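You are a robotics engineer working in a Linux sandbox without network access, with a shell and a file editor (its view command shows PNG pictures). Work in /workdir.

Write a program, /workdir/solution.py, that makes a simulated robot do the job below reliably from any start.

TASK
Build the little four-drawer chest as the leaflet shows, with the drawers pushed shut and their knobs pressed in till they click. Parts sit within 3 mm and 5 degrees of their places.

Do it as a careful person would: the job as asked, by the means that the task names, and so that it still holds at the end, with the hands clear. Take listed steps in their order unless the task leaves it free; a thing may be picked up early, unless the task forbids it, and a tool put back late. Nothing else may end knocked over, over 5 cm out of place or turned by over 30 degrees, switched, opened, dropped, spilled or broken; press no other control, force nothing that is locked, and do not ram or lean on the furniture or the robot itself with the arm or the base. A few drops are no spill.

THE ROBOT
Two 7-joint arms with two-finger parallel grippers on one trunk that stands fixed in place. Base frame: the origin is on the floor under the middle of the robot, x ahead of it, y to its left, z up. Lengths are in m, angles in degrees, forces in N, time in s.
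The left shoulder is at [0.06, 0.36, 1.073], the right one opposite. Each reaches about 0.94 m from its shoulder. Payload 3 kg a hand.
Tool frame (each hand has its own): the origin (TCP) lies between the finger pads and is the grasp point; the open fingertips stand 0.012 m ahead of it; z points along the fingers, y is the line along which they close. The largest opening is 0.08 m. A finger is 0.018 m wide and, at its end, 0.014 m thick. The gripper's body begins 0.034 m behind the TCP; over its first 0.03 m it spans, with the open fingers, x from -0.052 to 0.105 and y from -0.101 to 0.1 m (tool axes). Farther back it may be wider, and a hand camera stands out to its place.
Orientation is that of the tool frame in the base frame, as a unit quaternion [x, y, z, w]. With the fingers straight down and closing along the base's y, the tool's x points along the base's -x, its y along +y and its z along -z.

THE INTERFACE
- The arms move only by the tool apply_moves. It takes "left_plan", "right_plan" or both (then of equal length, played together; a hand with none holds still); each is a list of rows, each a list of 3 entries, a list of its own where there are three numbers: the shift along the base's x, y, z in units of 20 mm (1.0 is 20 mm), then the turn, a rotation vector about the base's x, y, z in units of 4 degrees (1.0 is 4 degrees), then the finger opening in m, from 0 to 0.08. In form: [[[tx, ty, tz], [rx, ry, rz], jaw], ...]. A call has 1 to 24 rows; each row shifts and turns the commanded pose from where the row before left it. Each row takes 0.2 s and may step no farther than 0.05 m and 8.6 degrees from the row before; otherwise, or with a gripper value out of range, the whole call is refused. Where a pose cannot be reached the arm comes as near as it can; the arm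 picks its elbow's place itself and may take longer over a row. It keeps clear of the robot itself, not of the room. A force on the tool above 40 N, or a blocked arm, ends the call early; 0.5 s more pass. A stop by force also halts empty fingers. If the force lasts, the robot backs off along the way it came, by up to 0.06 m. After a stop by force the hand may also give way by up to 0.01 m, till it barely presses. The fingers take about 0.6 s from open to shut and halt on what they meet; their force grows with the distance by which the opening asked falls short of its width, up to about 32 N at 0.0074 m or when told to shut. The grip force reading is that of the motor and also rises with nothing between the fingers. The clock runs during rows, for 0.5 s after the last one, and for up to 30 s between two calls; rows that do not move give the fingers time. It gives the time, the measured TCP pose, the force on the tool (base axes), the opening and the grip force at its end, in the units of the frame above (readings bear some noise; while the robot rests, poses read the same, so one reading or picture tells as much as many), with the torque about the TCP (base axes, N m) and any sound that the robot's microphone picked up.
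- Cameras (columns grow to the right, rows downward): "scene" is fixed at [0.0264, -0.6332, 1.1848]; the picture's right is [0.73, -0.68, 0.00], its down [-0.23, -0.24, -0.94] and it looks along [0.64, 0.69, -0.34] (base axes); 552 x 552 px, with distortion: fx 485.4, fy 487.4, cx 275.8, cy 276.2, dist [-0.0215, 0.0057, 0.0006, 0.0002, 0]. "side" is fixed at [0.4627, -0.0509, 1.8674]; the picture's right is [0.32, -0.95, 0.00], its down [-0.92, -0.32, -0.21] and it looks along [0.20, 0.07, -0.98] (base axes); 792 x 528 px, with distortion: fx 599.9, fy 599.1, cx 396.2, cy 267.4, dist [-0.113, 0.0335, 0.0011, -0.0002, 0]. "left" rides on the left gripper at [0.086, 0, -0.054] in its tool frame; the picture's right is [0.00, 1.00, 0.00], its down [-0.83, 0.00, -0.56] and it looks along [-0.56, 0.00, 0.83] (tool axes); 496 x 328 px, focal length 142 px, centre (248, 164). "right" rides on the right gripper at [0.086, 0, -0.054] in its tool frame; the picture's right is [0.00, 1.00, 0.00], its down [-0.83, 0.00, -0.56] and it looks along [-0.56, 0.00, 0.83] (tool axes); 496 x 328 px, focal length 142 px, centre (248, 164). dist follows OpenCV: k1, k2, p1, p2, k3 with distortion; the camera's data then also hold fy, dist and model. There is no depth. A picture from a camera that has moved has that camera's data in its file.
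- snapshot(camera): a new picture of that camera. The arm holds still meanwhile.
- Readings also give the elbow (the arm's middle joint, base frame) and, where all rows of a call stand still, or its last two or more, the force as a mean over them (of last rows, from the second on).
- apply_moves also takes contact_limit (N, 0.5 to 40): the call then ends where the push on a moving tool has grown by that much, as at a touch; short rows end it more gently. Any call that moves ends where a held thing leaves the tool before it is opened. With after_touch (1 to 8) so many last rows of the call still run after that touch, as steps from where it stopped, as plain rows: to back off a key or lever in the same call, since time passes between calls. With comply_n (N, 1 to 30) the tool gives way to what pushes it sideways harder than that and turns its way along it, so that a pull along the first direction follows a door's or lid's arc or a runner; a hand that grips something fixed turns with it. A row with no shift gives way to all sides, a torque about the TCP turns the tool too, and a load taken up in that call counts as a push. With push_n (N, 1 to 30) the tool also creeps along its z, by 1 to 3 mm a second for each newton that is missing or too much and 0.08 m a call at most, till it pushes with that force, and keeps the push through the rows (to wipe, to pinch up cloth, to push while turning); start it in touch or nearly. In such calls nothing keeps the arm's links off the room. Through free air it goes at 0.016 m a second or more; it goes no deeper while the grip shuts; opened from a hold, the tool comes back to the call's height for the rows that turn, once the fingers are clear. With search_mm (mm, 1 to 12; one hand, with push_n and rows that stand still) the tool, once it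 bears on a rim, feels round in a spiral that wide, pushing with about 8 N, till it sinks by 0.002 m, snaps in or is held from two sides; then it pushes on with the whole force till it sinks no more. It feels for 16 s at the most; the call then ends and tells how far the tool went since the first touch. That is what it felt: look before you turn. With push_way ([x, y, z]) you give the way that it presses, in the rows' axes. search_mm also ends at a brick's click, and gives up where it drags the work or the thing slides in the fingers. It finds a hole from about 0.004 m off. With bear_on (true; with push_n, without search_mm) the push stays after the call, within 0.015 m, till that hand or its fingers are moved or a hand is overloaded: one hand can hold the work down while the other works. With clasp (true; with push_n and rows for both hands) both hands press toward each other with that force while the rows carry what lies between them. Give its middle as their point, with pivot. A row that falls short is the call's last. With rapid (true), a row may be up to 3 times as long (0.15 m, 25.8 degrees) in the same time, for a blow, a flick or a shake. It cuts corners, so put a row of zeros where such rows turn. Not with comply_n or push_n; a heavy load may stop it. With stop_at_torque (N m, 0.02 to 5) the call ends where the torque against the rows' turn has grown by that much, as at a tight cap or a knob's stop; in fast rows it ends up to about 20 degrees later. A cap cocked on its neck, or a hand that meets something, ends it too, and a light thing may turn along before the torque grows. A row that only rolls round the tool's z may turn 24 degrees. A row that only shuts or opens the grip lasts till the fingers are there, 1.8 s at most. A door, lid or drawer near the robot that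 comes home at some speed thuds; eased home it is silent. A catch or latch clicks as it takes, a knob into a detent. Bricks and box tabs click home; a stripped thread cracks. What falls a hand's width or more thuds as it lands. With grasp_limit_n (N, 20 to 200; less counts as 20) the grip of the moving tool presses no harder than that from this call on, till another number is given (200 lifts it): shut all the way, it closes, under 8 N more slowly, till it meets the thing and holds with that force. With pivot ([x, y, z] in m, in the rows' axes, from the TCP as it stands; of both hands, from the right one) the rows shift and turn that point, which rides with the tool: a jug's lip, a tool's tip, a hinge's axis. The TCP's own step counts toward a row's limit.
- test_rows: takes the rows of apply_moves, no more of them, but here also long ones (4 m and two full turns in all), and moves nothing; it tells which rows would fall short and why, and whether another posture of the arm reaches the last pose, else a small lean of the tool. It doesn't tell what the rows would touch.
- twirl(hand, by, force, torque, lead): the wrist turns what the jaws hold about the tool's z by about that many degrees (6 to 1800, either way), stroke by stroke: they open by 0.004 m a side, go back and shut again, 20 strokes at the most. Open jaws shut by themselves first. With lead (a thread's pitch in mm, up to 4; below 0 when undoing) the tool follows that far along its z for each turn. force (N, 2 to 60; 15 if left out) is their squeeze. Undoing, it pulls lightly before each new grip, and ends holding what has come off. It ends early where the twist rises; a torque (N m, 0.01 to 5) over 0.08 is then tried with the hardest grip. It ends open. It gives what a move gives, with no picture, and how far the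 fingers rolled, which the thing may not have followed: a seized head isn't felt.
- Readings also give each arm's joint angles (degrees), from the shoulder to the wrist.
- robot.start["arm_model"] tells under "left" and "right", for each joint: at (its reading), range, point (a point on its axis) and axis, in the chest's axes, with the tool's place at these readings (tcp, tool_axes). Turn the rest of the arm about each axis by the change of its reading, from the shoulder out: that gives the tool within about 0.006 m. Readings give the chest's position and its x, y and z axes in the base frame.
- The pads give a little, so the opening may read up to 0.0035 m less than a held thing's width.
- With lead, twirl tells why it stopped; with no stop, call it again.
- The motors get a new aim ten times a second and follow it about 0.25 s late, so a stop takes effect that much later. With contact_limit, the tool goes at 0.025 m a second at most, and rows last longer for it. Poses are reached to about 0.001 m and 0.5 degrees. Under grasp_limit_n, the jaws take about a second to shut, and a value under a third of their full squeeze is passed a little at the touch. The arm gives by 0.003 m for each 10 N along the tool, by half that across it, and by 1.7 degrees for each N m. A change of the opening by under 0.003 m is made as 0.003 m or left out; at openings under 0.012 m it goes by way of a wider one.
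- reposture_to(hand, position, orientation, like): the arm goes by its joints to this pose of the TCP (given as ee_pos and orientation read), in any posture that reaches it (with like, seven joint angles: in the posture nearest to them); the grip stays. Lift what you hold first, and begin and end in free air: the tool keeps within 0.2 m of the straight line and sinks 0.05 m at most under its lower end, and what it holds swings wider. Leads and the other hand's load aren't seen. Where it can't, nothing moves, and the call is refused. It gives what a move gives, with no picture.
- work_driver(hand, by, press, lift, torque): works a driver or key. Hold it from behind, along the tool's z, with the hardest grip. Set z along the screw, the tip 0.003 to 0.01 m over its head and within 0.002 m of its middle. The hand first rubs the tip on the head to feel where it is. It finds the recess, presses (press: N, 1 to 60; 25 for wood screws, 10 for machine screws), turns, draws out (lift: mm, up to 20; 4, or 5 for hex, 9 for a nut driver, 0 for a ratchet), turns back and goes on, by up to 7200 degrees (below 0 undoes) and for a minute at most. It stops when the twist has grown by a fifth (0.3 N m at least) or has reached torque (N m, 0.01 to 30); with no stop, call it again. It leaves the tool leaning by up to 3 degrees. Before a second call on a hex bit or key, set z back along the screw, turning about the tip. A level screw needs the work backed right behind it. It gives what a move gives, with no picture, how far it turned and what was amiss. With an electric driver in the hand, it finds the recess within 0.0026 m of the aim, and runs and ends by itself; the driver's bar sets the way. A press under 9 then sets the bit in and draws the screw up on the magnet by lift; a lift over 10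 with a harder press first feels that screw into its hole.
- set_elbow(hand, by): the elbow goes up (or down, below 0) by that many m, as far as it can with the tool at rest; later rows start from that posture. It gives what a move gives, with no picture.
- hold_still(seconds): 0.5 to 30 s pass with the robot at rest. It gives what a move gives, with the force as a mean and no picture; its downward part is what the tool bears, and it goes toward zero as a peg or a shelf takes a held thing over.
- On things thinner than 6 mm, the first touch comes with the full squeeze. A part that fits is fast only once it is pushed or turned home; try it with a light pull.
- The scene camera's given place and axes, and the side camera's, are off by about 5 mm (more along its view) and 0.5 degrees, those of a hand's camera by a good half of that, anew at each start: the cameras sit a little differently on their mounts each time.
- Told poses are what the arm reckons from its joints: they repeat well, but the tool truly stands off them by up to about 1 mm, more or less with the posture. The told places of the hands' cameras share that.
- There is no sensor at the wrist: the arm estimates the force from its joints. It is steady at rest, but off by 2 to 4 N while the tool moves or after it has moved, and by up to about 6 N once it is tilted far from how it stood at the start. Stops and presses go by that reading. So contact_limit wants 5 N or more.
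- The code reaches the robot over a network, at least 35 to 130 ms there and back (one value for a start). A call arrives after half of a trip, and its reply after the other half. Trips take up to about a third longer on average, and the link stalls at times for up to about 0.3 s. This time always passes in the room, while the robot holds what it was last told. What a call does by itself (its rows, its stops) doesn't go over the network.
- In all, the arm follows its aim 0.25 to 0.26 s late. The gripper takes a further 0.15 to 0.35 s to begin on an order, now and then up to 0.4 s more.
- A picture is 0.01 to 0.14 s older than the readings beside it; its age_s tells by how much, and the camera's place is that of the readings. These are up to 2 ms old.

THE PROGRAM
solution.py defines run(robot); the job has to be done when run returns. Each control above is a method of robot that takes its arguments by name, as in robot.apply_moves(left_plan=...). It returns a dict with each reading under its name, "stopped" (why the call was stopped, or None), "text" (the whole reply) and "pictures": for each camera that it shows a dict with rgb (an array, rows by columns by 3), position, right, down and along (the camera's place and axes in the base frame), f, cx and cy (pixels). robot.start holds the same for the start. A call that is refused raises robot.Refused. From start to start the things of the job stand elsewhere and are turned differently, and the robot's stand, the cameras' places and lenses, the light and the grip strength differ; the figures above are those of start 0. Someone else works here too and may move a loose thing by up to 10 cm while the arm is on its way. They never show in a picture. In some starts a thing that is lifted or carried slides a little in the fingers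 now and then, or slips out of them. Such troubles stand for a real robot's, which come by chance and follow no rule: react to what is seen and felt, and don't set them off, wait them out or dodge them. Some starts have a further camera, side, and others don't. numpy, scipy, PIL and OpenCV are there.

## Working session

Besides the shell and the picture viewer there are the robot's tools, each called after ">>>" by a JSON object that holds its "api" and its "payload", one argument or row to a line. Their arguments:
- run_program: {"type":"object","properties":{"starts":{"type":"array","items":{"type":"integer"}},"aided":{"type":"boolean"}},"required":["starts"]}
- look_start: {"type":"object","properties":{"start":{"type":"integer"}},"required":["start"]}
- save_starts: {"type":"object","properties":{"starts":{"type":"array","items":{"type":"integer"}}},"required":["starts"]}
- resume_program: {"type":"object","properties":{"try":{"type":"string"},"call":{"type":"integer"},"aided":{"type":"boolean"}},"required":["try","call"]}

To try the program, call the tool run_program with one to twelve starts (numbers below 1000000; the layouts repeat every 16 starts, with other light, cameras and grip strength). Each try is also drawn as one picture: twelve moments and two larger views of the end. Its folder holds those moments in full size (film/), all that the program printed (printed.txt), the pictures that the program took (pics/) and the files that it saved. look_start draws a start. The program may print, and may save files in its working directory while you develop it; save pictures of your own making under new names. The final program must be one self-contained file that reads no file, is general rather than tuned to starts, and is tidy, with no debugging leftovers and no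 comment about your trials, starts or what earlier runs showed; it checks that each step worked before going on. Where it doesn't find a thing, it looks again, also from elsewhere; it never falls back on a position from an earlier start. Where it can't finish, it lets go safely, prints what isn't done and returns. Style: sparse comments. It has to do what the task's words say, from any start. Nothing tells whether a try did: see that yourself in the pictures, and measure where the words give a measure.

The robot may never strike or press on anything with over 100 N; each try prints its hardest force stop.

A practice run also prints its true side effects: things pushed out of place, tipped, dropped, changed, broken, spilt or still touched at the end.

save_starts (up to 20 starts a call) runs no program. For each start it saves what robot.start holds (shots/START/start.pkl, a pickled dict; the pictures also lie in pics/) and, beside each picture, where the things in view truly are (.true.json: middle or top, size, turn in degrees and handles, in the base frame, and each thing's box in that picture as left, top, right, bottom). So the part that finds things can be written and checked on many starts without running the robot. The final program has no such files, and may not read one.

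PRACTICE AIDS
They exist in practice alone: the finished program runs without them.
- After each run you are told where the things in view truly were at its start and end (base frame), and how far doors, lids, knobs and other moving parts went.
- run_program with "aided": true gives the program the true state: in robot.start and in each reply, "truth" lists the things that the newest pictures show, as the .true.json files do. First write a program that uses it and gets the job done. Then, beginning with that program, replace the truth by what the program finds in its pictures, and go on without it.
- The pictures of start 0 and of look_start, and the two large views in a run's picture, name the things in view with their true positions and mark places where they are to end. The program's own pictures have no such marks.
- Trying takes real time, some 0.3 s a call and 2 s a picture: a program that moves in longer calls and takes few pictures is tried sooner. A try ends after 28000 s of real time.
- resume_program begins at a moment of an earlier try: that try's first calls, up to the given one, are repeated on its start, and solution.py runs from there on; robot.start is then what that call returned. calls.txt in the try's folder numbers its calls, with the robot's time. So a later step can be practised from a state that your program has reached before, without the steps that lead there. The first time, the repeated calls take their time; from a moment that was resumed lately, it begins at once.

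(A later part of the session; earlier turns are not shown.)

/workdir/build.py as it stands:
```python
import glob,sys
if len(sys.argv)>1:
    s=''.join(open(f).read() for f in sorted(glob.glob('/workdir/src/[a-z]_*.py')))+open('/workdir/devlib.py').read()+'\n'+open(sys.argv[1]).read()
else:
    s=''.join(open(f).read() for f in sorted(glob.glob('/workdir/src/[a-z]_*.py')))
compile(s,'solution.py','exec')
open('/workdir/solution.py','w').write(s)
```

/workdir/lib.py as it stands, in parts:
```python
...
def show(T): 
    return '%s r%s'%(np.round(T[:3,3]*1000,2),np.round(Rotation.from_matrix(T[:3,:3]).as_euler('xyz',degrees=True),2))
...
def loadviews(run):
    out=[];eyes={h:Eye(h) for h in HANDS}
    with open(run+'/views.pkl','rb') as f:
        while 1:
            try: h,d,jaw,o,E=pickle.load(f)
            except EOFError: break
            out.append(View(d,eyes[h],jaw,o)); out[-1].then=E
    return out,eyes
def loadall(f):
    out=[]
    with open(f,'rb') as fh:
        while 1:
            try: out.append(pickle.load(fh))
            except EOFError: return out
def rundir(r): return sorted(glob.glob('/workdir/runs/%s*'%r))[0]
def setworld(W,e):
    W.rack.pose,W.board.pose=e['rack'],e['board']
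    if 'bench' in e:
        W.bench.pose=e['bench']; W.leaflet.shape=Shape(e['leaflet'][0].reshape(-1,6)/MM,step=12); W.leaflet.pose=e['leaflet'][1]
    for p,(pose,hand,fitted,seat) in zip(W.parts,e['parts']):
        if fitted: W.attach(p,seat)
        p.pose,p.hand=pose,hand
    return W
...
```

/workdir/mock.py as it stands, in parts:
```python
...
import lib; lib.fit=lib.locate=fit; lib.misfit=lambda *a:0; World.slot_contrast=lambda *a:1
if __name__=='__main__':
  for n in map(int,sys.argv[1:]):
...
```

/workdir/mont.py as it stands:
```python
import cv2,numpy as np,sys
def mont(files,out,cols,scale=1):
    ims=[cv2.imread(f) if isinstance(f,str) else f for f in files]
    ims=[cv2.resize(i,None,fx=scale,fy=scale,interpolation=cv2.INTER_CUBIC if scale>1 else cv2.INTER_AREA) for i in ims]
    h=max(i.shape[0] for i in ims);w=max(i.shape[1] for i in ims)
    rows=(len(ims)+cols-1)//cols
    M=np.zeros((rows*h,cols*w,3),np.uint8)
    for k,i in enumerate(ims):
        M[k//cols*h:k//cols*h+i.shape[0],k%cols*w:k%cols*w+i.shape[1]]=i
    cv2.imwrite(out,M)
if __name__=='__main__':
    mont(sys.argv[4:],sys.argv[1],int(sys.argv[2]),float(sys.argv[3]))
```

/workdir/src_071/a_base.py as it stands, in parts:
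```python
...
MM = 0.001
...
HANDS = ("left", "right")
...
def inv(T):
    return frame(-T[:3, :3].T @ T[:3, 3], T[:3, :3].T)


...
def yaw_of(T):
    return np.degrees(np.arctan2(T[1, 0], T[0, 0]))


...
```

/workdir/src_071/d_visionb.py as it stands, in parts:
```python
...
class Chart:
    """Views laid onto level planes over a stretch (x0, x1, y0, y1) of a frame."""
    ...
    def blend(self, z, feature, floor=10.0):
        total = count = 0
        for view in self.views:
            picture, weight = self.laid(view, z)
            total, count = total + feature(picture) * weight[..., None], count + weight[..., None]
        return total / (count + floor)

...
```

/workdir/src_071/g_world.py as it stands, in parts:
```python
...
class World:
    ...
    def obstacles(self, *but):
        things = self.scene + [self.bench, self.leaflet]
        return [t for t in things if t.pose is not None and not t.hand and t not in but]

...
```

View /tmp/a.png

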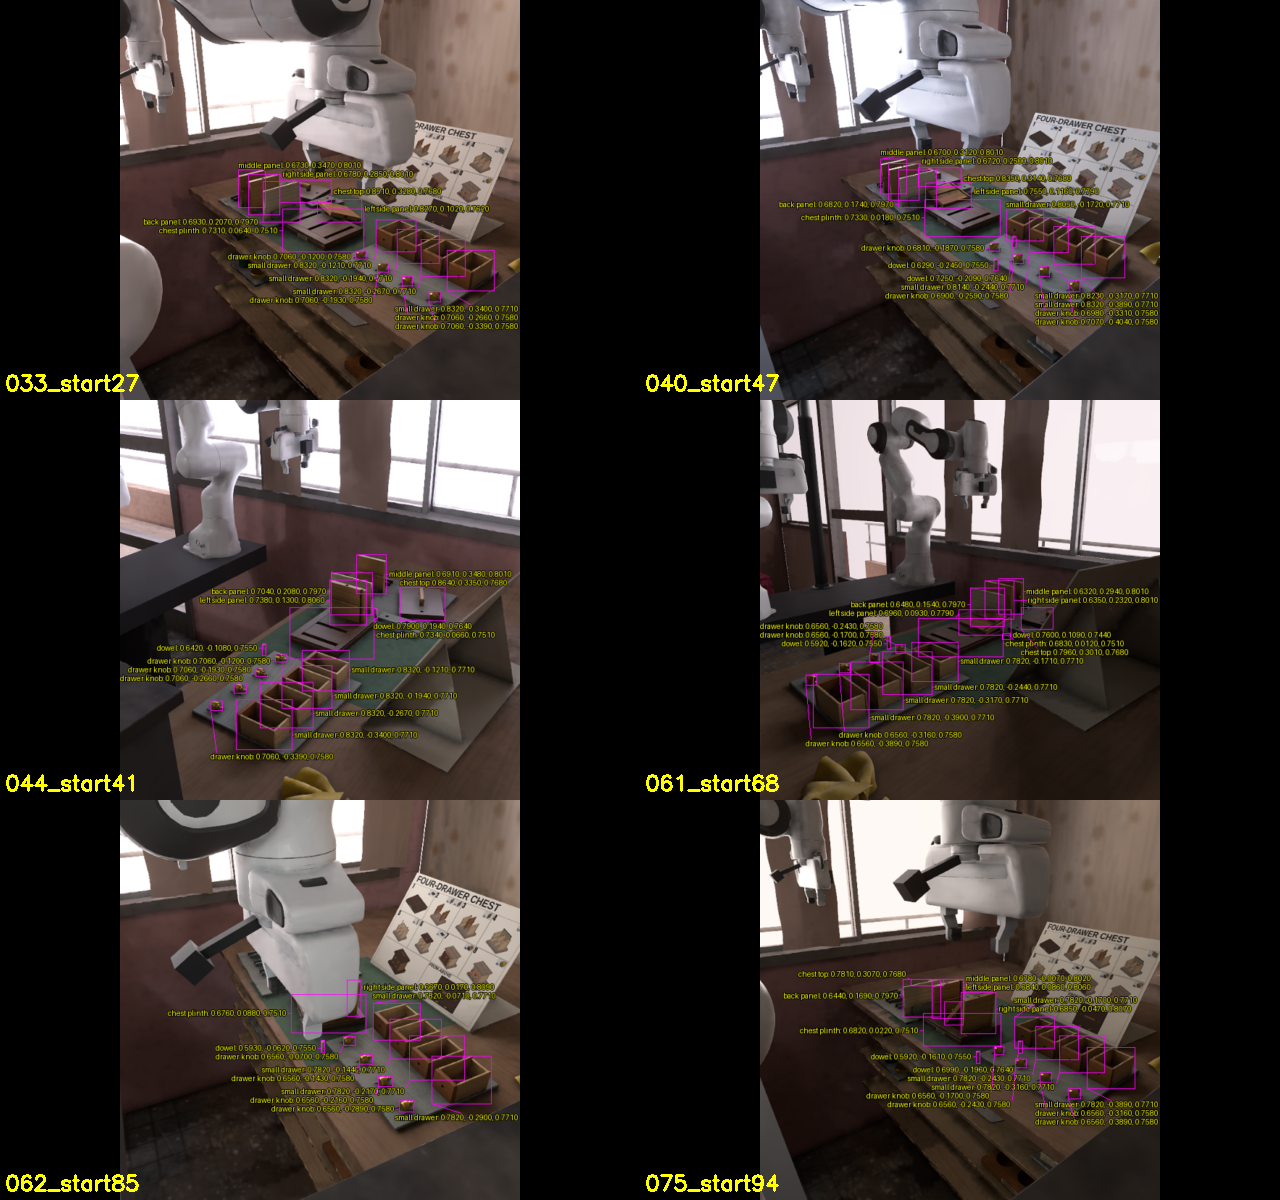

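```bash
cd /workdir && cat src/d_visionb.py; grep -n "^def \|^class \|    def " src/d_vision.py; sed -n '/^def locate/,/^def refine/p;/^def refine/,$p' src/d_vision.py
```

```text
# ---------------------------------------------------------------- searching the bench

class Chart:
    """Views laid onto level planes over a stretch (x0, x1, y0, y1) of a frame."""

    def __init__(self, views, origin, stretch, cell=2 * MM, scene=()):
        self.views, self.origin, self.cell, self.scene = views, origin, cell, scene
        self.corner = np.array([stretch[0], stretch[2]])
        self.size = (int((stretch[1] - stretch[0]) / cell) // 4 * 4, int((stretch[3] - stretch[2]) / cell) // 4 * 4)
        self.layers = {}

    def points(self, cells, z):
        cells = np.reshape(cells, (-1, 2))
        return move(self.origin, np.c_[self.corner + cells * self.cell, np.full(len(cells), z)])

    def place(self, cell, z, yaw):
        return frame(self.points(cell, z)[0], self.origin[:3, :3]) @ turn("z", yaw)

    def laid(self, view, z, image=None):
        """The view's picture on the plane, and per cell a weight that grows with its sharpness."""
        c = move(inv(view.camera), self.points([(0, 1), (1, 0), (0, 0)], z))
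        lens = np.array([[view.f, 0, view.centre[0]], [0, view.f, view.centre[1]], [0, 0, 1]])
        picture = cv2.warpPerspective(view.rgb if image is None else image, lens @ (c - [c[2], c[2], 0 * c[2]]).T,
                                      self.size[::-1], flags=cv2.INTER_LINEAR | cv2.WARP_INVERSE_MAP)
        coarse = np.mgrid[1.5:self.size[0]:4, 1.5:self.size[1]:4].transpose(1, 2, 0)
        points = self.points(coarse, z)
        ray = view.camera[:3, 3] - points
        weight = view.sees(points, self.scene, 8) * (np.maximum(ray[:, 2], 0) / (ray ** 2).sum(1)) ** 3
        return picture, cv2.resize(weight.reshape(coarse.shape[:2]).astype(np.float32), self.size[::-1])

    def blend(self, z, feature, floor=10.0):
        total = count = 0
        for view in self.views:
            picture, weight = self.laid(view, z)
            total, count = total + feature(picture) * weight[..., None], count + weight[..., None]
        return total / (count + floor)

    def spectrum(self, z):
        level = int(round(z / (2 * MM)))
        if level not in self.layers:
            edges = cv2.GaussianBlur(self.blend(level * 2 * MM, edge_map), (0, 0), 0.7)
            self.layers[level] = fft.fft2(-edges[..., 0] + 1j * edges[..., 1], self.padded)
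        return self.layers[level]

    @property
    def padded(self):
        return tuple(fft.next_fast_len(n + 60) for n in self.size)

    def scan(self, shape, rest, yaws, lifts, count):
        """For each lift, the best places (score, pose) for a shape that lies as rest tells, by its upper edges."""
        eye = move(inv(rest), UP * 10)
        points, tangents, outward, _ = shape.outline(eye)
        keep = ~shape.hides(eye, points + 2e-4 * outward) & (np.abs(tangents @ rest[2, :3]) < 0.5)
        keep &= outward @ rest[2, :3] > -0.1
        points, normals = move(rest, points[keep]), tangents[keep] @ rest[:2, :3].T
        bins = np.round((points[:, 2] - points[:, 2].max()) / (7 * MM))
        groups = [bins == b for b in np.unique(bins) if (bins == b).mean() > 0.12]
        spots, angles = points[:, 0] + 1j * points[:, 1], -(normals[:, 0] + 1j * normals[:, 1]) ** 2
        layers = np.array([[self.spectrum(np.median(points[group, 2]) + lift) for lift in lifts] for group in groups])
        best, best_yaw = np.zeros((2, len(lifts), *self.size), np.float32)
        for yaw in yaws if groups else ():
            spin, product = np.exp(1j * np.radians(yaw)), 0
            for group, layer in zip(groups, layers):
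                cells, stamp = spots[group] * spin / self.cell, np.zeros(self.padded, np.complex64)
                np.add.at(stamp, (np.round(cells.real).astype(int), np.round(cells.imag).astype(int)),
                          angles[group] * spin ** 2)
                product = product + layer * fft.fft2(stamp).conj()
            score = fft.ifft2(product).real[:, :self.size[0], :self.size[1]] / float(np.sum(groups))
            best_yaw[score > best] = yaw
            best = np.maximum(best, score)
        return [(best[k, i, j], self.place((i, j), lift, best_yaw[k, i, j]) @ rest)
                for k, lift in enumerate(lifts) for i, j in peaks(best[k], 9, count)]


def peaks(score, width, count):
    cells = np.argwhere((score == ndimage.maximum_filter(score, width)) & (score > 0))
    return cells[np.argsort(-score[tuple(cells.T)])[:count]]


def greenness(rgb):
    r, g, b = np.log(cv2.GaussianBlur(rgb, (0, 0), 0.8) + 5).transpose(2, 0, 1)
    signs = [(2 * g - r - b - 0.1) / 0.12, (g - r + 0.04) / 0.06, (g - b) / 0.04, (g - 3.6) / 0.3]
    return np.clip(np.min(signs, 0), 0, 1)[..., None]


def paleness(rgb):
    r, _, b = np.log(cv2.GaussianBlur(rgb, (0, 0), 1) + 15).transpose(2, 0, 1)
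    disc = cv2.getStructuringElement(cv2.MORPH_ELLIPSE, (9, 9))
    warmer, lighter = (cv2.morphologyEx(x, cv2.MORPH_TOPHAT, disc) for x in (r - b, r))
    return (np.clip(warmer + 0.25 * lighter, 0, 0.25) * np.clip((0.75 - r + b) / 0.2, 0, 1))[..., None]


def glint(rgb):
    red = np.log(cv2.GaussianBlur(rgb[..., 0], (0, 0), 0.7) + 15)
    disc = cv2.getStructuringElement(cv2.MORPH_ELLIPSE, (7, 7))
    return np.clip(cv2.morphologyEx(red, cv2.MORPH_TOPHAT, disc), 0, 0.7)[..., None]


def brassiness(rgb):
    r, g, b = np.log(cv2.GaussianBlur(rgb, (0, 0), 1) + 15).transpose(2, 0, 1)
    return (np.clip(2 * g - r - b - 0.05, 0, 0.25) * np.clip((r - g) / 0.04, 0, 1))[..., None]


def tones(rgb):
    """Colours as bins of brightness, warmth and greenness."""
    r, g, b = np.moveaxis(np.log(np.maximum(rgb, 0) + 8), -1, 0)
    bins = [(g - 2) / 0.2, (r - b + 0.4) / 0.06, (2 * g - r - b + 0.4) / 0.04]
    return np.ravel_multi_index(np.array(bins, int), (24, 24, 24), mode="clip")


def palette(views, thing, others):
    """For each tone, how surely it belongs to the thing."""
    def shares(colours):
        counts = np.bincount(tones(np.vstack(colours)), minlength=24 ** 3).reshape(24, 24, 24).astype(np.float32)
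        return ndimage.gaussian_filter(counts, (1.5, 1, 1)).ravel() / (counts.sum() + 1)

    points = move(thing.pose, thing.shape.core)
    own = shares([view.sample(view.project(points)[None])[0][view.sees(points, others)] for view in views])
    return own / (own + shares([view.rgb[:BODY_ROW:3, ::3].reshape(-1, 3) for view in views]) + 1e-5)


def tinted(view, colours, others, level):
    """The view with a picture of where it shows these colours; it counts less where others stand above the level."""
    rows, columns, _ = view.rgb.shape
    pixels = np.mgrid[0.5:rows:2, 0.5:columns:2][::-1].reshape(2, -1).T
    free = view.sees(view.onto_level(pixels, level), others).reshape(-1, (columns + 1) // 2).astype(np.float32)
    view = copy.copy(view)
    view.rgb = np.minimum(colours[tones(view.rgb)], 0.4 + cv2.erode(cv2.resize(free, (columns, rows)), np.ones((5, 5))))
    return view


def tumbles(chart, shape, last):
    """Poses, the best first, at which the shape fills the room where the chart's views show something."""
    rng, T = np.random.default_rng(0), inv(chart.origin) @ last @ frame(shape.middle)
    volume = np.dstack([chart.blend(z, np.atleast_3d) for z in np.arange(0.5, 42) * chart.cell])
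    corner, rim = np.r_[chart.corner, chart.cell / 2], rng.choice(len(shape.points), 60)
    inner, outer = (shape.points[rim] + d * shape.outward[rim] for d in (-0.002, 0.005))
    probes, weights = np.vstack([shape.core[:40], inner, outer]) - shape.middle, np.repeat([6, -7], [100, 60])

    def merit(x):
        placed = probes @ (Rotation.from_rotvec(x[:, 3:]).as_matrix() @ T[:3, :3]).transpose(0, 2, 1) + x[:, None, :3]
        return weights @ ndimage.map_coordinates(volume, ((placed - corner) / chart.cell).T, order=1)

    spots = np.argwhere(volume >= 0) * chart.cell + corner
    odds = (volume[volume >= 0] + 0.01) ** 4 * np.exp(-np.linalg.norm(spots[:, :2] - T[:2, 3], axis=1) / 0.06)
    falls = np.c_[rng.laplace(0, 0.4, 40000), rng.uniform(-2, 2, 40000), rng.normal(0, 0.35, 40000)]
    turns = Rotation.from_euler("xyz", falls).as_rotvec() @ T[:3, :3].T
    x = np.c_[rng.choice(spots, len(falls), p=odds / odds.sum()), turns]
    x = x[np.argsort(-merit(x))[:300]]
    score = merit(x)
    for size in np.geomspace(0.01, 0.001, 250):
        trial = x + rng.normal(0, size, x.shape) * (1, 1, 1, 15, 15, 15)
        better = merit(trial)
        x[better > score], score = trial[better > score], np.maximum(score, better)
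    while score.max() > 0:
        best = x[score.argmax()]
        score[np.linalg.norm(x[:, :3] - best[:3], axis=1) < 0.008] = 0
        yield chart.origin @ nudged(frame(R=T[:3, :3]), best) @ frame(-shape.middle)


def find_mat(views, z):
    """The frame at the middle of the mat's front edge, x pointing into the bench; None if no mat shows."""
    chart = Chart(views, np.eye(4), (-0.1, 1.3, -1.1, 1.1), 5 * MM)
    green = ndimage.binary_opening(chart.blend(z, greenness, 0.3)[..., 0] > 0.5)
    labels, _ = ndimage.label(ndimage.binary_dilation(green, iterations=5))
    sizes = np.bincount(labels[green], minlength=1)
    if sizes.max() * chart.cell ** 2 < 0.01:
        return None
    points = chart.points(np.argwhere(green & (labels == sizes.argmax())), z)
    bearing, options = np.degrees(np.arctan2(*points.mean(0)[1::-1])), []
    for yaw in bearing + np.arange(-40, 40.1, 0.5):
        x, y, _ = move(turn("z", -yaw), points).T
        front = np.percentile(x, 0.3)
        middle = np.percentile(y, [1, 99]).mean()
        near_front = np.exp((front - np.maximum(x, front)) / 0.02).sum()
        options.append((near_front, turn("z", yaw) @ frame((front, middle, z))))
    return max(options, key=lambda o: o[0])[1]


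def bench_height(views, mat):
    """The level at which the views agree best on the mat's outline."""
    chart = Chart(views, mat, (-0.2, 0.5, -0.4, 0.4), 4 * MM)
    outlines = [greenness(view.rgb)[..., 0] for view in views]
    levels, scores = np.arange(-0.15, 0.15, 4 * MM), []
    for z in levels:
        laid = [chart.laid(view, z, outline) for view, outline in zip(views, outlines)]
        maps = np.array([(g - cv2.GaussianBlur(g, (0, 0), 2)) * (w > 1) for g, w in laid])
        scores.append((maps.sum(0) ** 2).sum() / ((maps ** 2).sum() + 1e-6))
    return mat[2, 3] + levels[np.argmax(scores)]
11:class Thing:
14:    def __init__(self, name, shape, pose=None, hand=None):
19:class Eye:
22:    def __init__(self, hand):
26:class View:
27:    def __init__(self, picture, eye, jaw, other_tool=None):
41:    def camera(self):
45:    def edge_map(self):
49:    def brass(self):
52:    def parent(self, thing):
55:    def placed(self, thing):
58:    def project(self, points):
62:    def onto_level(self, pixels, z):
68:    def sees(self, points, things=(), border=4):
85:    def sample(self, pixels, image=None):
90:    def edges(self, thing, scene, crowd):
108:    def find_edges(self, pixels, normals, line, reach):
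131:def edge_map(image):
140:def doubled(normals):
144:def sigmas(x, y, z, rx, ry, rz, axes=np.eye(3)):
149:def hinged(spread, T):
157:def fit(views, free, scene=(), reaches=(3, 2, 1.2)):
190:def grade(thing, found):
205:def edge_errors(view, thing, points, target, normals):
217:def guesses(views, thing, spread, scene=(), count=3, tries=3000):
237:def best_fit(views, thing, poses, spread, scene=()):
247:def locate(views, thing, spread, scene=(), count=3):
251:def refine(views, thing, near, spreads, scene):
264:def calibrate_on_fingers(eye, views):
def locate(views, thing, spread, scene=(), count=3):
    return best_fit(views, thing, guesses(views, thing, spread, scene, count), spread / 2, scene)


def refine(views, thing, near, spreads, scene):
def refine(views, thing, near, spreads, scene):
    """Fits the thing where it is thought to be; a pose within one of the spreads has to match clearly better."""
    before = thing.pose
    outcomes = [(best_fit(views, thing, [before], near, scene), 0, thing.pose)]
    for spread in spreads:
        if max(match for match, *_ in outcomes) < 0.85:
            thing.pose = before
            starts = guesses(views, thing, spread, scene)
            outcomes.append((best_fit(views, thing, starts, near, scene), 0.05 + 0.05 * len(outcomes), thing.pose))
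    thing.match, _, thing.pose = max(outcomes, key=lambda o: o[0] - o[1])
    return thing.match


def calibrate_on_fingers(eye, views):
    """Sets the camera's place on its hand from where the open fingers show in its pictures."""
    bare = [copy.copy(view) for view in views if view.eye is eye]
    for view in bare:
        view.fingers = view.fingers[:0]
    wires = [np.add(line, (0, bare[0].jaw / 2 / MM, 0)) * (1, side, 1) for line in FINGER_LINES for side in (-1, 1)]
    fingers, eye.pose = Thing("fingers", Shape(wires=wires), np.eye(4), eye.hand), MOUNT
    starts = guesses(bare, fingers, sigmas(10, 10, 10, 0, 0, 0), tries=12000)
    if best_fit(bare, fingers, starts, sigmas(3, 3, 3, 0, 0, 0)) > 0.4:
        eye.pose = inv(fingers.pose) @ MOUNT
```

```bash
cd /workdir && sed -n 1,246p src/d_vision.py
```

```text
# ---------------------------------------------------------------- vision

MOUNT = frame((0.086, 0, -0.054), np.array([[0, 1, 0], [-0.8269, 0, -0.5624], [-0.5624, 0, 0.8269]]).T)
BODY_ROW = 268
FINGER_LINES = [((10.6, 2, 7.9), (10.6, 13, 7.9)), ((10.6, 8, -3.7), (10.6, 8, 5.9)),
                ((10.6, 13.1, -3.7), (10.6, 13.4, 5.9)), ((10.8, 16.6, -9.7), (11.7, 23.5, -22.2)),
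                ((7.6, 8, -5.7), (-5.4, 8, -5.7)), ((-8.4, 3, -5.7), (-8.4, 8, -5.7))]


class Thing:
    """A part and its pose: in the base frame, or in the tool frame of the hand that holds it."""

    def __init__(self, name, shape, pose=None, hand=None):
        self.name, self.shape, self.pose, self.hand = name, shape, pose, hand
        self.match, self.count = 0.0, 0


class Eye:
    """A hand's camera; its mount is refined from what it sees."""

    def __init__(self, hand):
        self.hand, self.pose = hand, MOUNT.copy()


class View:
    def __init__(self, picture, eye, jaw, other_tool=None):
        self.eye, self.jaw = eye, jaw
        self.crowd = 2.0  # edges that show closer together than so many pixels are left out of fits
        self.rgb = np.asarray(picture["rgb"], np.float32)
        self.rgb = self.rgb * (100 / max(self.rgb[:BODY_ROW].mean(), 20)) ** 0.5
        axes = np.array([picture[k] for k in ("right", "down", "along")]).T
        self.tool = frame(picture["position"], Rotation.from_matrix(axes).as_matrix()) @ inv(MOUNT)
        self.tools = {hand: self.tool if hand == eye.hand else other_tool for hand in HANDS}
        self.f, self.centre = picture["f"], np.array([picture["cx"], picture["cy"]]) - 0.5
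        j = jaw / 2 / MM
        finger = [(-10.5, 10.5, j, j + 16, -12, 13), (-12, 12, j + 2, j + 29, -60, -9)]
        self.fingers = np.array(finger + [(a, b, -d, -c, e, f) for a, b, c, d, e, f in finger]).reshape(-1, 3, 2) * MM

    @property
    def camera(self):
        return self.tool @ self.eye.pose

    def edge_map(self):
        return cv2.GaussianBlur(edge_map(self.rgb), (0, 0), 0.7)

    def brass(self):
        return brassiness(self.rgb)[..., 0]

    def parent(self, thing):
        return self.tools[thing.hand] if thing.hand else np.eye(4)

    def placed(self, thing):
        return self.parent(thing) @ thing.pose

    def project(self, points):
        c = move(inv(self.camera), points)
        return c[..., :2] / np.maximum(c[..., 2:], 1e-3) * self.f + self.centre

    def onto_level(self, pixels, z):
        pixels = np.atleast_2d(pixels)
        rays = np.c_[(pixels - self.centre) / self.f, np.ones(len(pixels))] @ self.camera[:3, :3].T
        origin = self.camera[:3, 3]
        return origin + rays * (z - origin[2]) / np.minimum(rays[:, 2:], -1e-3)

    def sees(self, points, things=(), border=4):
        u, v = self.project(points).T
        seen = (u > border) & (u < self.rgb.shape[1] - 1 - border) & (v > border) & (v < BODY_ROW)
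        origin = self.camera[:3, 3]
        seen[seen] = ~boxes_hide(self.fingers, self.eye.pose[:3, 3], move(inv(self.tool), points[seen]))
        for thing in things:
            if thing.pose is None or not seen.any():
                continue
            back = inv(self.placed(thing))
            eye, local = move(back, origin), move(back, points[seen])
            bounds = np.c_[thing.shape.low, thing.shape.high][None]
            hidden = boxes_hide(bounds, eye, local)
            if hidden.any():
                hidden[hidden] = thing.shape.hides(eye, local[hidden])
                seen[seen] = ~hidden
        return seen

    def sample(self, pixels, image=None):
        pixels = pixels.astype(np.float32)
        return cv2.remap(self.rgb if image is None else image, pixels[..., 0], pixels[..., 1], cv2.INTER_CUBIC,
                         borderMode=cv2.BORDER_REPLICATE)

    def edges(self, thing, scene, crowd):
        """The visible edge samples of a thing: own points, pixels, pixel normals, line numbers and axes (3: none)."""
        T = self.placed(thing)
        points, tangents, outward, line = thing.shape.outline(move(inv(T), self.camera[:3, 3]))
        keep = self.sees(move(T, points + 1e-4 * outward), [thing] + [s for s in scene if s is not thing])
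        points, tangents, line = points[keep], tangents[keep], line[keep]
        pixels = self.project(move(T, points))
        step = self.project(move(T, points + MM * tangents)) - pixels
        normals = unit(step)[:, ::-1] * [1, -1]
        keep = np.linalg.norm(step, axis=1) > 0.1
        if crowd and len(pixels) > 1:
            i, j = cKDTree(pixels).query_pairs(crowd + 1.5, output_type="ndarray").T
            gap = np.abs(((pixels[i] - pixels[j]) * normals[i]).sum(1))
            clash = (line[i] != line[j]) & (gap < crowd) & (np.abs((normals[i] * normals[j]).sum(1)) > 0.9)
            keep[i[clash]] = keep[j[clash]] = False
        way = np.where(np.abs(tangents).max(1) > 0.999, np.abs(tangents).argmax(1), 3)
        return points[keep], pixels[keep], normals[keep], line[keep], way[keep]

    def find_edges(self, pixels, normals, line, reach):
        """For each sample, the offset along its normal to the likeliest picture edge, and that edge's strength."""
        offsets = np.arange(-np.ceil(reach) - 1.5, np.ceil(reach) + 1.6, 0.5)
        grid = pixels[:, None] + offsets[None, :, None] * normals[:, None]
        along = normals[:, None, ::-1] * [1, -1]
        profile = sum(self.sample(grid + s * along) for s in (-1, 0, 1)) / 3
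        slope = (profile[:, 2:] - profile[:, :-2]) / (0.5 + profile.mean((1, 2), keepdims=True) / 200)
        total, count = slope.copy(), np.ones(len(slope))
        for k in (1, 2):
            same = (line[k:] == line[:-k]) & (np.linalg.norm(pixels[k:] - pixels[:-k], axis=1) < 7)
            for here, there in ((slice(k, None), slice(None, -k)), (slice(None, -k), slice(k, None))):
                total[here] += slope[there] * same[:, None, None]
                count[here] += same
        size = np.linalg.norm(total, axis=2) / count[:, None]
        before, peak, after = size[:, :-2], size[:, 1:-1], size[:, 2:]
        offsets = offsets[2:-2]
        merit = np.where((peak > before) & (peak >= after), peak ** 0.7 * np.exp(-(offsets / reach) ** 2), 0)
        rows, best = np.arange(len(size)), merit.argmax(1)
        a, b, c = before[rows, best], peak[rows, best], after[rows, best]
        offset = offsets[best] + np.clip(0.25 * (c - a) / np.maximum(2 * b - a - c, 1e-6), -0.25, 0.25)
        return offset, np.where(merit[rows, best] > 0, b, 0)


def edge_map(image):
    """Edges as vectors: their length is the strength, up to 1, their angle twice that of the gradient."""
    soft = cv2.GaussianBlur(image, (0, 0), 0.6)
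    gx, gy = (cv2.Sobel(soft, -1, dx, 1 - dx, scale=1 / 8) for dx in (1, 0))
    size = np.sqrt((gx * gx + gy * gy).sum(2)) + 1e-6
    scale = size * (size + 7 + soft.mean(2) / 14)
    return np.dstack([(gx * gx - gy * gy).sum(2), 2 * (gx * gy).sum(2)]) / scale[..., None]


def doubled(normals):
    return np.c_[normals[:, 0] ** 2 - normals[:, 1] ** 2, 2 * normals[:, 0] * normals[:, 1]]


def sigmas(x, y, z, rx, ry, rz, axes=np.eye(3)):
    """How unsure a pose is, in mm and degrees along and about the axes; as a matrix that makes steps of unit noise."""
    return linalg.block_diag(axes, axes) * np.maximum(np.r_[np.array([x, y, z]) * MM, np.radians([rx, ry, rz])], 1e-6)


def hinged(spread, T):
    """The spread of a pose T that turns about its parent's origin instead of its own."""
    return np.vstack([spread[:3] + np.cross(spread[3:].T, T[:3, 3]).T, spread[3:]])


ON_BENCH = sigmas(20, 20, 0, 0, 0, 10)


def fit(views, free, scene=(), reaches=(3, 2, 1.2)):
    """Refines the poses of the things and eyes in free ({item: sigmas of its first guess}) from the views' edges."""
    items = list(free)
    things = [t for t in items if isinstance(t, Thing)]
    scene = list(dict.fromkeys(things + list(scene)))
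    first = [item.pose.copy() for item in items]
    prior = linalg.block_diag(*(np.linalg.inv(free[item]).T @ np.linalg.inv(free[item]) for item in items))
    for reach in reaches:
        found = []
        for view, thing in itertools.product(views, things):
            points, pixels, normals, line, way = view.edges(thing, scene, view.crowd)
            if len(points):
                offset, strength = view.find_edges(pixels, normals, line, reach)
                spacing = np.linalg.norm(np.gradient(pixels, axis=0), axis=1) if len(pixels) > 1 else 1
                weight = np.clip((strength - 3) / 15, 0, 1) * np.clip(spacing / 3, 0.1, 1)
                weight /= 1 + 0.13 * np.bincount(line, weight)[line]  # the samples of a line share part of their error
                target, worth = pixels + offset[:, None] * normals, np.bincount(line)[line] ** -0.5
                found.append((view, thing, points, target, normals, weight, strength, way, worth))
        for scale in (reach * 0.6, reach * 0.4, reach * 0.3):
            H = prior.copy()
            g = prior @ np.concatenate([between(T, item.pose) for T, item in zip(first, items)])
            for view, thing, points, target, normals, weight, *_ in found:
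                error, blocks = edge_errors(view, thing, points, target, normals)
                J = np.hstack([blocks.get(item, np.zeros((len(error), 6))) for item in items])
                w = weight / (1 + (error / scale) ** 2) ** 2 / 0.7 ** 2
                H += J.T @ (J * w[:, None])
                g += J.T @ (w * error)
            for item, step in zip(items, np.linalg.solve(H, -g).reshape(-1, 6)):
                item.pose = nudged(item.pose, step)
    for thing in things:
        grade(thing, [f for f in found if f[1] is thing])


def grade(thing, found):
    """Sets a thing's match: the share of its edges that show, with most weight on the way they show least in."""
    thing.match, thing.count = 0.0, sum(len(f[2]) for f in found)
    if found:
        hits = np.concatenate([(np.abs(edge_errors(*f[:5])[0]) < 0.7) & (f[6] > 6) for f in found])
        ways, worth = (np.concatenate([f[i] for f in found]) for i in (7, 8))
        shown, whole = np.bincount(ways, hits * worth), np.bincount(ways, worth)
        telling = whole > 0.08 * whole.sum()
        thing.match = float(2 * shown.sum() / whole.sum() + (shown[telling] / whole[telling]).min()) / 3
        if thing.shape is KNOB and not thing.hand:  # its colour tells more than its edges
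            core = move(thing.pose, KNOB_CORE)[None]
            brass = np.mean([view.sample(view.project(core), view.brass) for view, *_ in found])
            thing.match = thing.match / 2 + 2 * brass


def edge_errors(view, thing, points, target, normals):
    T, camera = view.placed(thing), view.camera
    world = move(T, points)
    c = move(inv(camera), world)
    ray = c[:, :2] / c[:, 2:]
    error = ((ray * view.f + view.centre - target) * normals).sum(1)
    slope = (np.c_[normals, -(normals * ray).sum(1)] * view.f / c[:, 2:]) @ camera[:3, :3].T
    R, Q = view.parent(thing)[:3, :3], view.tool[:3, :3]
    return error, {thing: np.c_[slope @ R, np.cross(world - T[:3, 3], slope) @ R],
                   view.eye: -np.c_[slope @ Q, np.cross(world - camera[:3, 3], slope) @ Q]}


def guesses(views, thing, spread, scene=(), count=3, tries=3000):
    """The few distinct poses within spread of the thing's own whose edges fall best on those of the views."""
    steps = np.random.default_rng(0).uniform(-1, 1, (tries, 6)) @ spread.T
    steps[0] = 0
    turns, score = Rotation.from_rotvec(steps[:, 3:]).as_matrix() @ thing.pose[:3, :3], np.zeros(tries)
    for view in views:
        points, _, normals, line, _ = view.edges(thing, scene, crowd=0)
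        if len(points):
            worth = np.cumsum(np.bincount(line)[line] ** -0.5)
            some = np.searchsorted(worth, np.linspace(0, worth[-1], 150))
            placed = points[some] @ turns.transpose(0, 2, 1) + (thing.pose[:3, 3] + steps[:, :3])[:, None]
            found = view.sample(view.project(move(view.parent(thing), placed)), view.edge_map)
            score += (found * doubled(normals[some])).sum((1, 2)) * worth[-1]
    size, best = thing.shape.radius, []
    while len(best) < count and score.max() > -np.inf:
        best.append(steps[score.argmax()])
        score[np.linalg.norm((steps - best[-1]) * [1, 1, 1, size, size, size], axis=1) < 3 * MM] = -np.inf
    return [nudged(thing.pose, step) for step in best]


def best_fit(views, thing, poses, spread, scene=()):
    """Fits the thing from each of the poses and keeps the outcome that matches best."""
    outcomes = []
    for thing.pose in poses:
        fit(views, {thing: spread}, scene)
        outcomes.append((thing.match, thing.count, thing.pose))
    thing.match, thing.count, thing.pose = max(outcomes, key=lambda o: o[0] * o[1] / (o[1] + 10))
    return thing.match
```

```bash
cd /workdir && python3 - <<'E'
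from lib import *
import os
for r in ['030_start17','030_start24','030_start26','040_start44','040_start47','048_start7','051_start67','051_start68','051_start69','060_start68','061_start68','075_start93']:
    d=rundir(r)
    if not os.path.exists(d+'/troubles.pkl'): print(r,os.listdir(d)); continue
    T=loadall(d+'/troubles.pkl')
    print(r,[(t['msg'][4:24],t['nviews']) for t in T if 'dowel' in t['msg']][:4], os.path.exists(d+'/views.pkl'))
E
cat xr.py; cat h3.py
```

```text
030_start17 [('dowel is not in its ', 90), ('ay to fit the dowel', 93), ('ay to fit the dowel', 96), ('ay to fit the dowel', 99)] True
030_start24 [('dowel was not found', 37), ('dowel was not found', 70), ('dowel is not in its ', 149), ('dowel was not found', 174)] True
030_start26 [('dowel is not in its ', 57), ('dowel was not found', 82), ('dowel was not found', 107), ('ay to fit the dowel', 121)] True
040_start44 [('dowel slipped out of', 56)] True
040_start47 [('dowel slipped out of', 18)] True
048_start7 [('fingers missed the d', 19), ('dowel was not found', 44), ('dowel was not found', 69), ('dowel was not found', 94)] True
051_start67 [('dowel is not in its ', 52), ('dowel was not found', 77), ('dowel was not found', 102), ('dowel was not found', 127)] True
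051_start68 [('dowel is not in its ', 49), ('dowel was not found', 74), ('dowel was not found', 99), ('dowel was not found', 124)] True
051_start69 [('dowel is not in its ', 62), ('dowel was not found', 87), ('dowel was not found', 112), ('dowel was not found', 137)] True
060_start68 [('ay to take a dowel', 73), ('ay to take a dowel', 98), ('ay to take a dowel', 123), ('dowel was not found', 148)] True
061_start68 [] True
075_start93 [('dowel slipped out of', 65)] True
"""xr.py RUN K [hooks.py] [last]: builds a solution that resumes at step K of RUN; prints the call number"""
import sys,glob,pickle,os,numpy as np
d=sorted(glob.glob('/workdir/runs/%s*'%sys.argv[1]))[0]; E=[]
with open(d+'/checks.pkl','rb') as f:
    while 1:
        try: E.append(pickle.load(f))
        except EOFError: break
calls=[(int(l.split()[0]),float(l.split()[1])) for l in open(d+'/calls.txt') if l.split() and l.split()[0].isdigit() and 'test_rows' not in l and 'snapshot' not in l]
call=lambda e:max(n for n,t in calls if t<=e['t']+0.06)
if len(sys.argv)<3: print(' '.join('%d:%s@%d'%(e['k'],e['name'],call(e)) for e in E)); sys.exit()
e=next(e for e in E if e['k']==int(sys.argv[2])); last=int(sys.argv[4]) if len(sys.argv)>4 else 99
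s=open('x0.py').read()+'''
_E=pickle.loads(%r); _SKIP[0]=_E['k']-1
_J2=Job.__init__
class _Done(Exception): pass
def _j2(self,r):
    r.start.setdefault('pictures',{})
    for h in HANDS:
        if h not in r.start['pictures']: r.start['pictures'][h]=r.snapshot(camera=h)['pictures'][h]
    _J2(self,r); W=self.world; e=_E
    W.rack.pose,W.board.pose,W.bench.pose=e['rack'],e['board'],e['bench']; W.leaflet.shape=Shape(e['leaflet'][0].reshape(-1,6)/MM,step=12); W.leaflet.pose=e['leaflet'][1]
    for p,(pose,hand,fitted,seat),more in zip(W.parts,e['parts'],e['more']):
        if fitted: W.attach(p,seat)
        p.pose,p.hand=pose,hand; p.origin,p.colours,p.match,p.count=more
    self.station=e['station']
    for a,jaw,X in zip(self.arms,e['jaws'],e['eyes']):
        a.jaw=jaw; a.eye.pose=X
        if e['steadying']==a.hand: self.steadying=a
Job.__init__=_j2
Job.choose_station=lambda self:None
_att0=Job.attempt
def _att2(self,step,*a):
    if _K[0]>=%d: raise SystemError('done')
    _att0(self,step,*a)
Job.attempt=_att2
'''%(pickle.dumps(e),last)
if len(sys.argv)>3 and sys.argv[3]!='-': s+=open(sys.argv[3]).read()
open('/tmp/exp.py','w').write(s); os.system('python3 build.py /tmp/exp.py'); print(d.split('/')[-1],'call',call(e),e['name'])
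# the back's place in the fingers is made wrong after the grasp
_lo=Handler.lower
def _lo2(self,arm,seat,*a):
    b=arm.held
    if b.shape is BACK:
        far=np.sign(move(b.pose,BACK.middle)[0])
        b.pose=b.gripped=shifted(b.gripped,np.array([-far*6,0,-4])*MM)
    _lo(self,arm,seat,*a)
Handler.lower=_lo2
```

```bash
cd /workdir && python3 - <<'E'
from lib import *
import os
for d in sorted(glob.glob('runs/0[3-7]*')):
    if not os.path.exists(d+'/events.pkl'): continue
    try: E=loadall(d+'/events.pkl')
    except Exception as x: continue
    seen=set()
    for e in E:
        for t in e.get('truth') or []:
            if t['name']=='dowel' and 'size' in t and (t['size'][2]<0.02 or t['centre'][2]<0.752):
                k=tuple(np.round(t['centre'],2))
                if k not in seen: seen.add(k); print(d[5:],e['n'],{a:t[a] for a in t if a in('centre','size','yaw','tilt','lies')})
E
grep -n "dowel" runs/051_start67/trace.txt | tail -5; python3 -c "
import pickle;from lib import *
E=loadall('runs/061_start68/events.pkl');print([t for t in E[-1]['truth'] if t['name'] in('dowel','left side panel')])"
```

```text
051_start67 146 {'centre': [0.718, 0.164, 0.744], 'size': [0.008, 0.008, 0.03], 'yaw': 97.0, 'tilt': 90}
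420:# sight v149 dowel m0.07 [ 695.1 -322.3  749.3] r[ 0. -0. -0.] TRUE[ 35.9 453.3  94.7]
458:# TROUBLE the dowel was not found
491:# TROUBLE the dowel was not found
527:# TROUBLE the dowel was not found
562:# TROUBLE the dowel was not found
[{'name': 'left side panel', 'centre': [0.634, 0.356, 0.801], 'size': [0.018, 0.106, 0.104], 'yaw': -89.0, 'tilt': 0, 'foot_top_z': [0.749, 0.853]}, {'name': 'dowel', 'centre': [0.592, -0.162, 0.755], 'size': [0.008, 0.008, 0.03], 'yaw': -110.0, 'tilt': 0, 'foot_top_z': [0.74, 0.77]}, {'name': 'dowel', 'centre': [0.752, 0.129, 0.764], 'size': [0.008, 0.008, 0.03], 'yaw': -27.0, 'tilt': 0, 'foot_top_z': [0.749, 0.779]}]
```

```bash
cd /workdir && cat > k1.py <<'E'
from lib import *
SETS=[('030_start24',149,174),('030_start26',57,82),('048_start7',19,44),('051_start67',52,77),('051_start68',49,74),('051_start69',62,87),('061_start68',None,None)]
def load(r,a,b):
    d=rundir(r); T=loadall(d+'/troubles.pkl'); V,eyes=loadviews(d)
    if a is None: e=T[-1]; a,b=e['nviews']-14,e['nviews']
    else: e=next(t for t in T if t['nviews']==b)
    W=setworld(World(),e)
    for h,E in zip(HANDS,e['eyes']): eyes[h].pose=E
    return W,V[a:b]
if __name__=='__main__':
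    ims=[]
    for r,a,b in SETS:
        W,V=load(r,a,b); print(r,[(None if p.pose is None else show(p.pose),p.fitted) for p in W.dowels])
        others=[p for p in W.obstacles(*W.dowels) if p in W.parts]
        c=Chart(V,W.bench.pose,(-0.04,0.36,-0.4,0.4),1.25*MM,others)
        im=c.blend(0.008,lambda p:p); im=np.clip(255*(im[::-1,::-1,::-1].clip(0)/200)**0.7,0,255).astype(np.uint8).copy()
        cv2.putText(im,r,(5,15),0,0.5,(0,255,255)); ims.append(im)
    mont(ims,'/tmp/a.png',2)
E
python3 k1.py
```

```text
030_start24 [(None, True), ('[733.34  -0.43 846.56] r[-0.66 -0.16 92.37]', False)]
030_start26 [(None, True), ('[680.18  49.22 838.16] r[  0.16  -0.16 -88.87]', False)]
048_start7 [('[686.21 199.34 749.06] r[ 0.  0. -0.]', False), ('[772.33 172.78 740.09] r[0. 0. 0.]', False)]
051_start67 [('[785.22 234.91 749.31] r[-0. -0.  0.]', False), ('[730.86 130.34 839.1 ] r[   0.      0.11 -179.77]', False)]
051_start68 [('[678.78  84.22 848.2 ] r[   0.01    0.46 -178.4 ]', False), ('[752.21 128.97 747.38] r[ 0.  0. -0.]', False)]
051_start69 [(None, True), ('[681.58  42.08 848.39] r[  -0.23   -0.11 -179.66]', False)]
061_start68 [('[ 591.57 -162.07  738.98] r[ 0. -0.  0.]', False), ('[751.6  129.36 747.98] r[ 0. -0.  0.]', False)]
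```

View /tmp/a.png

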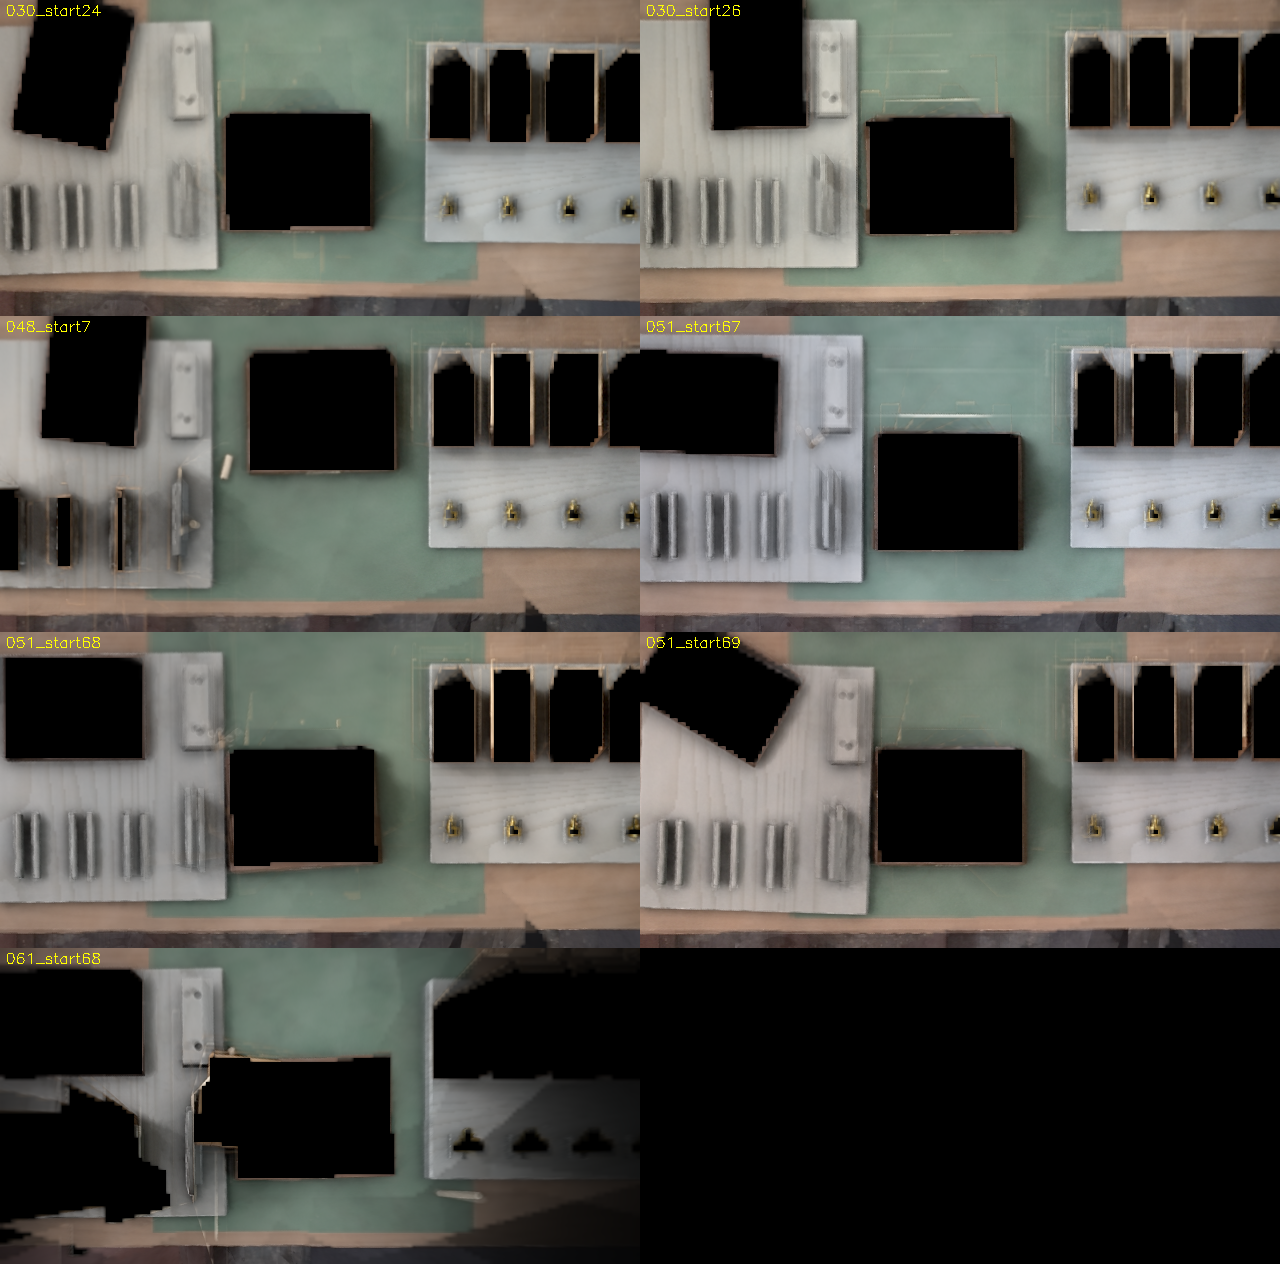

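```bash
cd /workdir && cat > k2.py <<'E'
from lib import *
import os
for d in sorted(glob.glob('runs/0[3-7]*')):
    if not os.path.exists(d+'/troubles.pkl') or '# # find_bench' not in open(d+'/trace.txt').read(): continue
    try: T=loadall(d+'/troubles.pkl')
    except Exception as x: continue
    W0=World()
    for i,e in enumerate(T):
        if 'slipped' in e['msg']:
            B=inv(e['bench']); name=e['msg'][4:].split(' slipped')[0]
            ks=[k for k,p in enumerate(W0.parts) if p.name==name and e['parts'][k][0] is not None and not e['parts'][k][2]]
            k=max(ks,key=lambda k:e['parts'][k][0][2,3]); P=B@e['parts'][k][0]; C=B@e['parts'][0][0]
            nxt=T[i+1]['msg'] if i+1<len(T) else ''
            print(d[5:].ljust(12),name[:6].ljust(6),np.round(P[:3,3]*1e3),'yaw %4.0f'%yaw_of(P),'chest',np.round(C[:2,3]*1e3),'|',nxt[:45])
E
python3 k2.py
```

```text
030_start20  right  [ 91. 229. 106.] yaw  -89 chest [128.  10.] | the right side panel does not go into its sea
030_start24  right  [ 89. 235. 136.] yaw  -88 chest [139.  26.] | the dowel is not in its seat
033_start27  left s [137.  84. 124.] yaw  -87 chest [137.  16.] | the left side panel was not found
040_start33  drawer [ 238. -243.   27.] yaw  -90 chest [100.  -6.] | no way to take a drawer
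040_start42  drawer [ 207. -234.   50.] yaw  -89 chest [130.  25.] | the drawer does not go into its opening
040_start44  dowel  [101. 180.  99.] yaw    1 chest [129.  14.] | the drawer slipped out of the fingers
040_start44  drawer [ 243. -245.   27.] yaw  -89 chest [132.  13.] | 
040_start47  dowel  [ 99. -46.  27.] yaw    0 chest [243.  -5.] | the left side panel slipped out of the finger
040_start47  left s [140.  86.  47.] yaw  -89 chest [138.  19.] | the left side panel was not found
044_start39  knob   [85. 58. 36.] yaw  -90 chest [145.  24.] | the knob was not found
044_start41  right  [ 97. 230. 102.] yaw  -91 chest [139.  13.] | the right side panel slipped out of the finge
044_start41  right  [141. -54.  80.] yaw  -91 chest [139.  13.] | the right side panel was not found
045_start48  top    [244. 235. 152.] yaw -132 chest [138.  18.] | the top is not where it was
046_start55  right  [ 86. 245. 117.] yaw  -90 chest [138.  23.] | 
046_start56  drawer [ 193. -316.   51.] yaw  -89 chest [141.  16.] | the drawer slipped out of the fingers
046_start56  drawer [ 169. -244.   79.] yaw  -89 chest [144.  14.] | 
048_start14  middle [ 84. 302. 136.] yaw  -90 chest [136.  25.] | 
049_start10  middle [ 92. 276.  39.] yaw  -90 chest [138.  21.] | 
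049_start7   middle [ 85. 282.  39.] yaw  -91 chest [135.  26.] | 
051_start66  top    [270. 281. 146.] yaw -106 chest [135.  19.] | 
060_start69  drawer [ 205. -318.   51.] yaw  -90 chest [135.   9.] | 
060_start73  drawer [ 237. -248.   27.] yaw  -90 chest [138.  11.] | 
061_start68  left s [140.  80.  60.] yaw  -89 chest [138.  13.] | no way to fit the left side panel
061_start75  top    [222. 200. 152.] yaw  156 chest [135.  16.] | the drawer slipped out of the fingers
061_start75  drawer [ 205. -245.   51.] yaw  -90 chest [138.  14.] | 
067_start92  right  [136. -52. 134.] yaw  -92 chest [134.  16.] | the right hand did not get to its place
075_start93  left s [ 92. 371. 132.] yaw  -90 chest [137.  17.] | the dowel slipped out of the fingers
075_start93  dowel  [ 152. -173.  135.] yaw   29 chest [134.  20.] | 
075_start94  middle [133.  23.  60.] yaw  -89 chest [137.  23.] | no way to fit the middle panel
```

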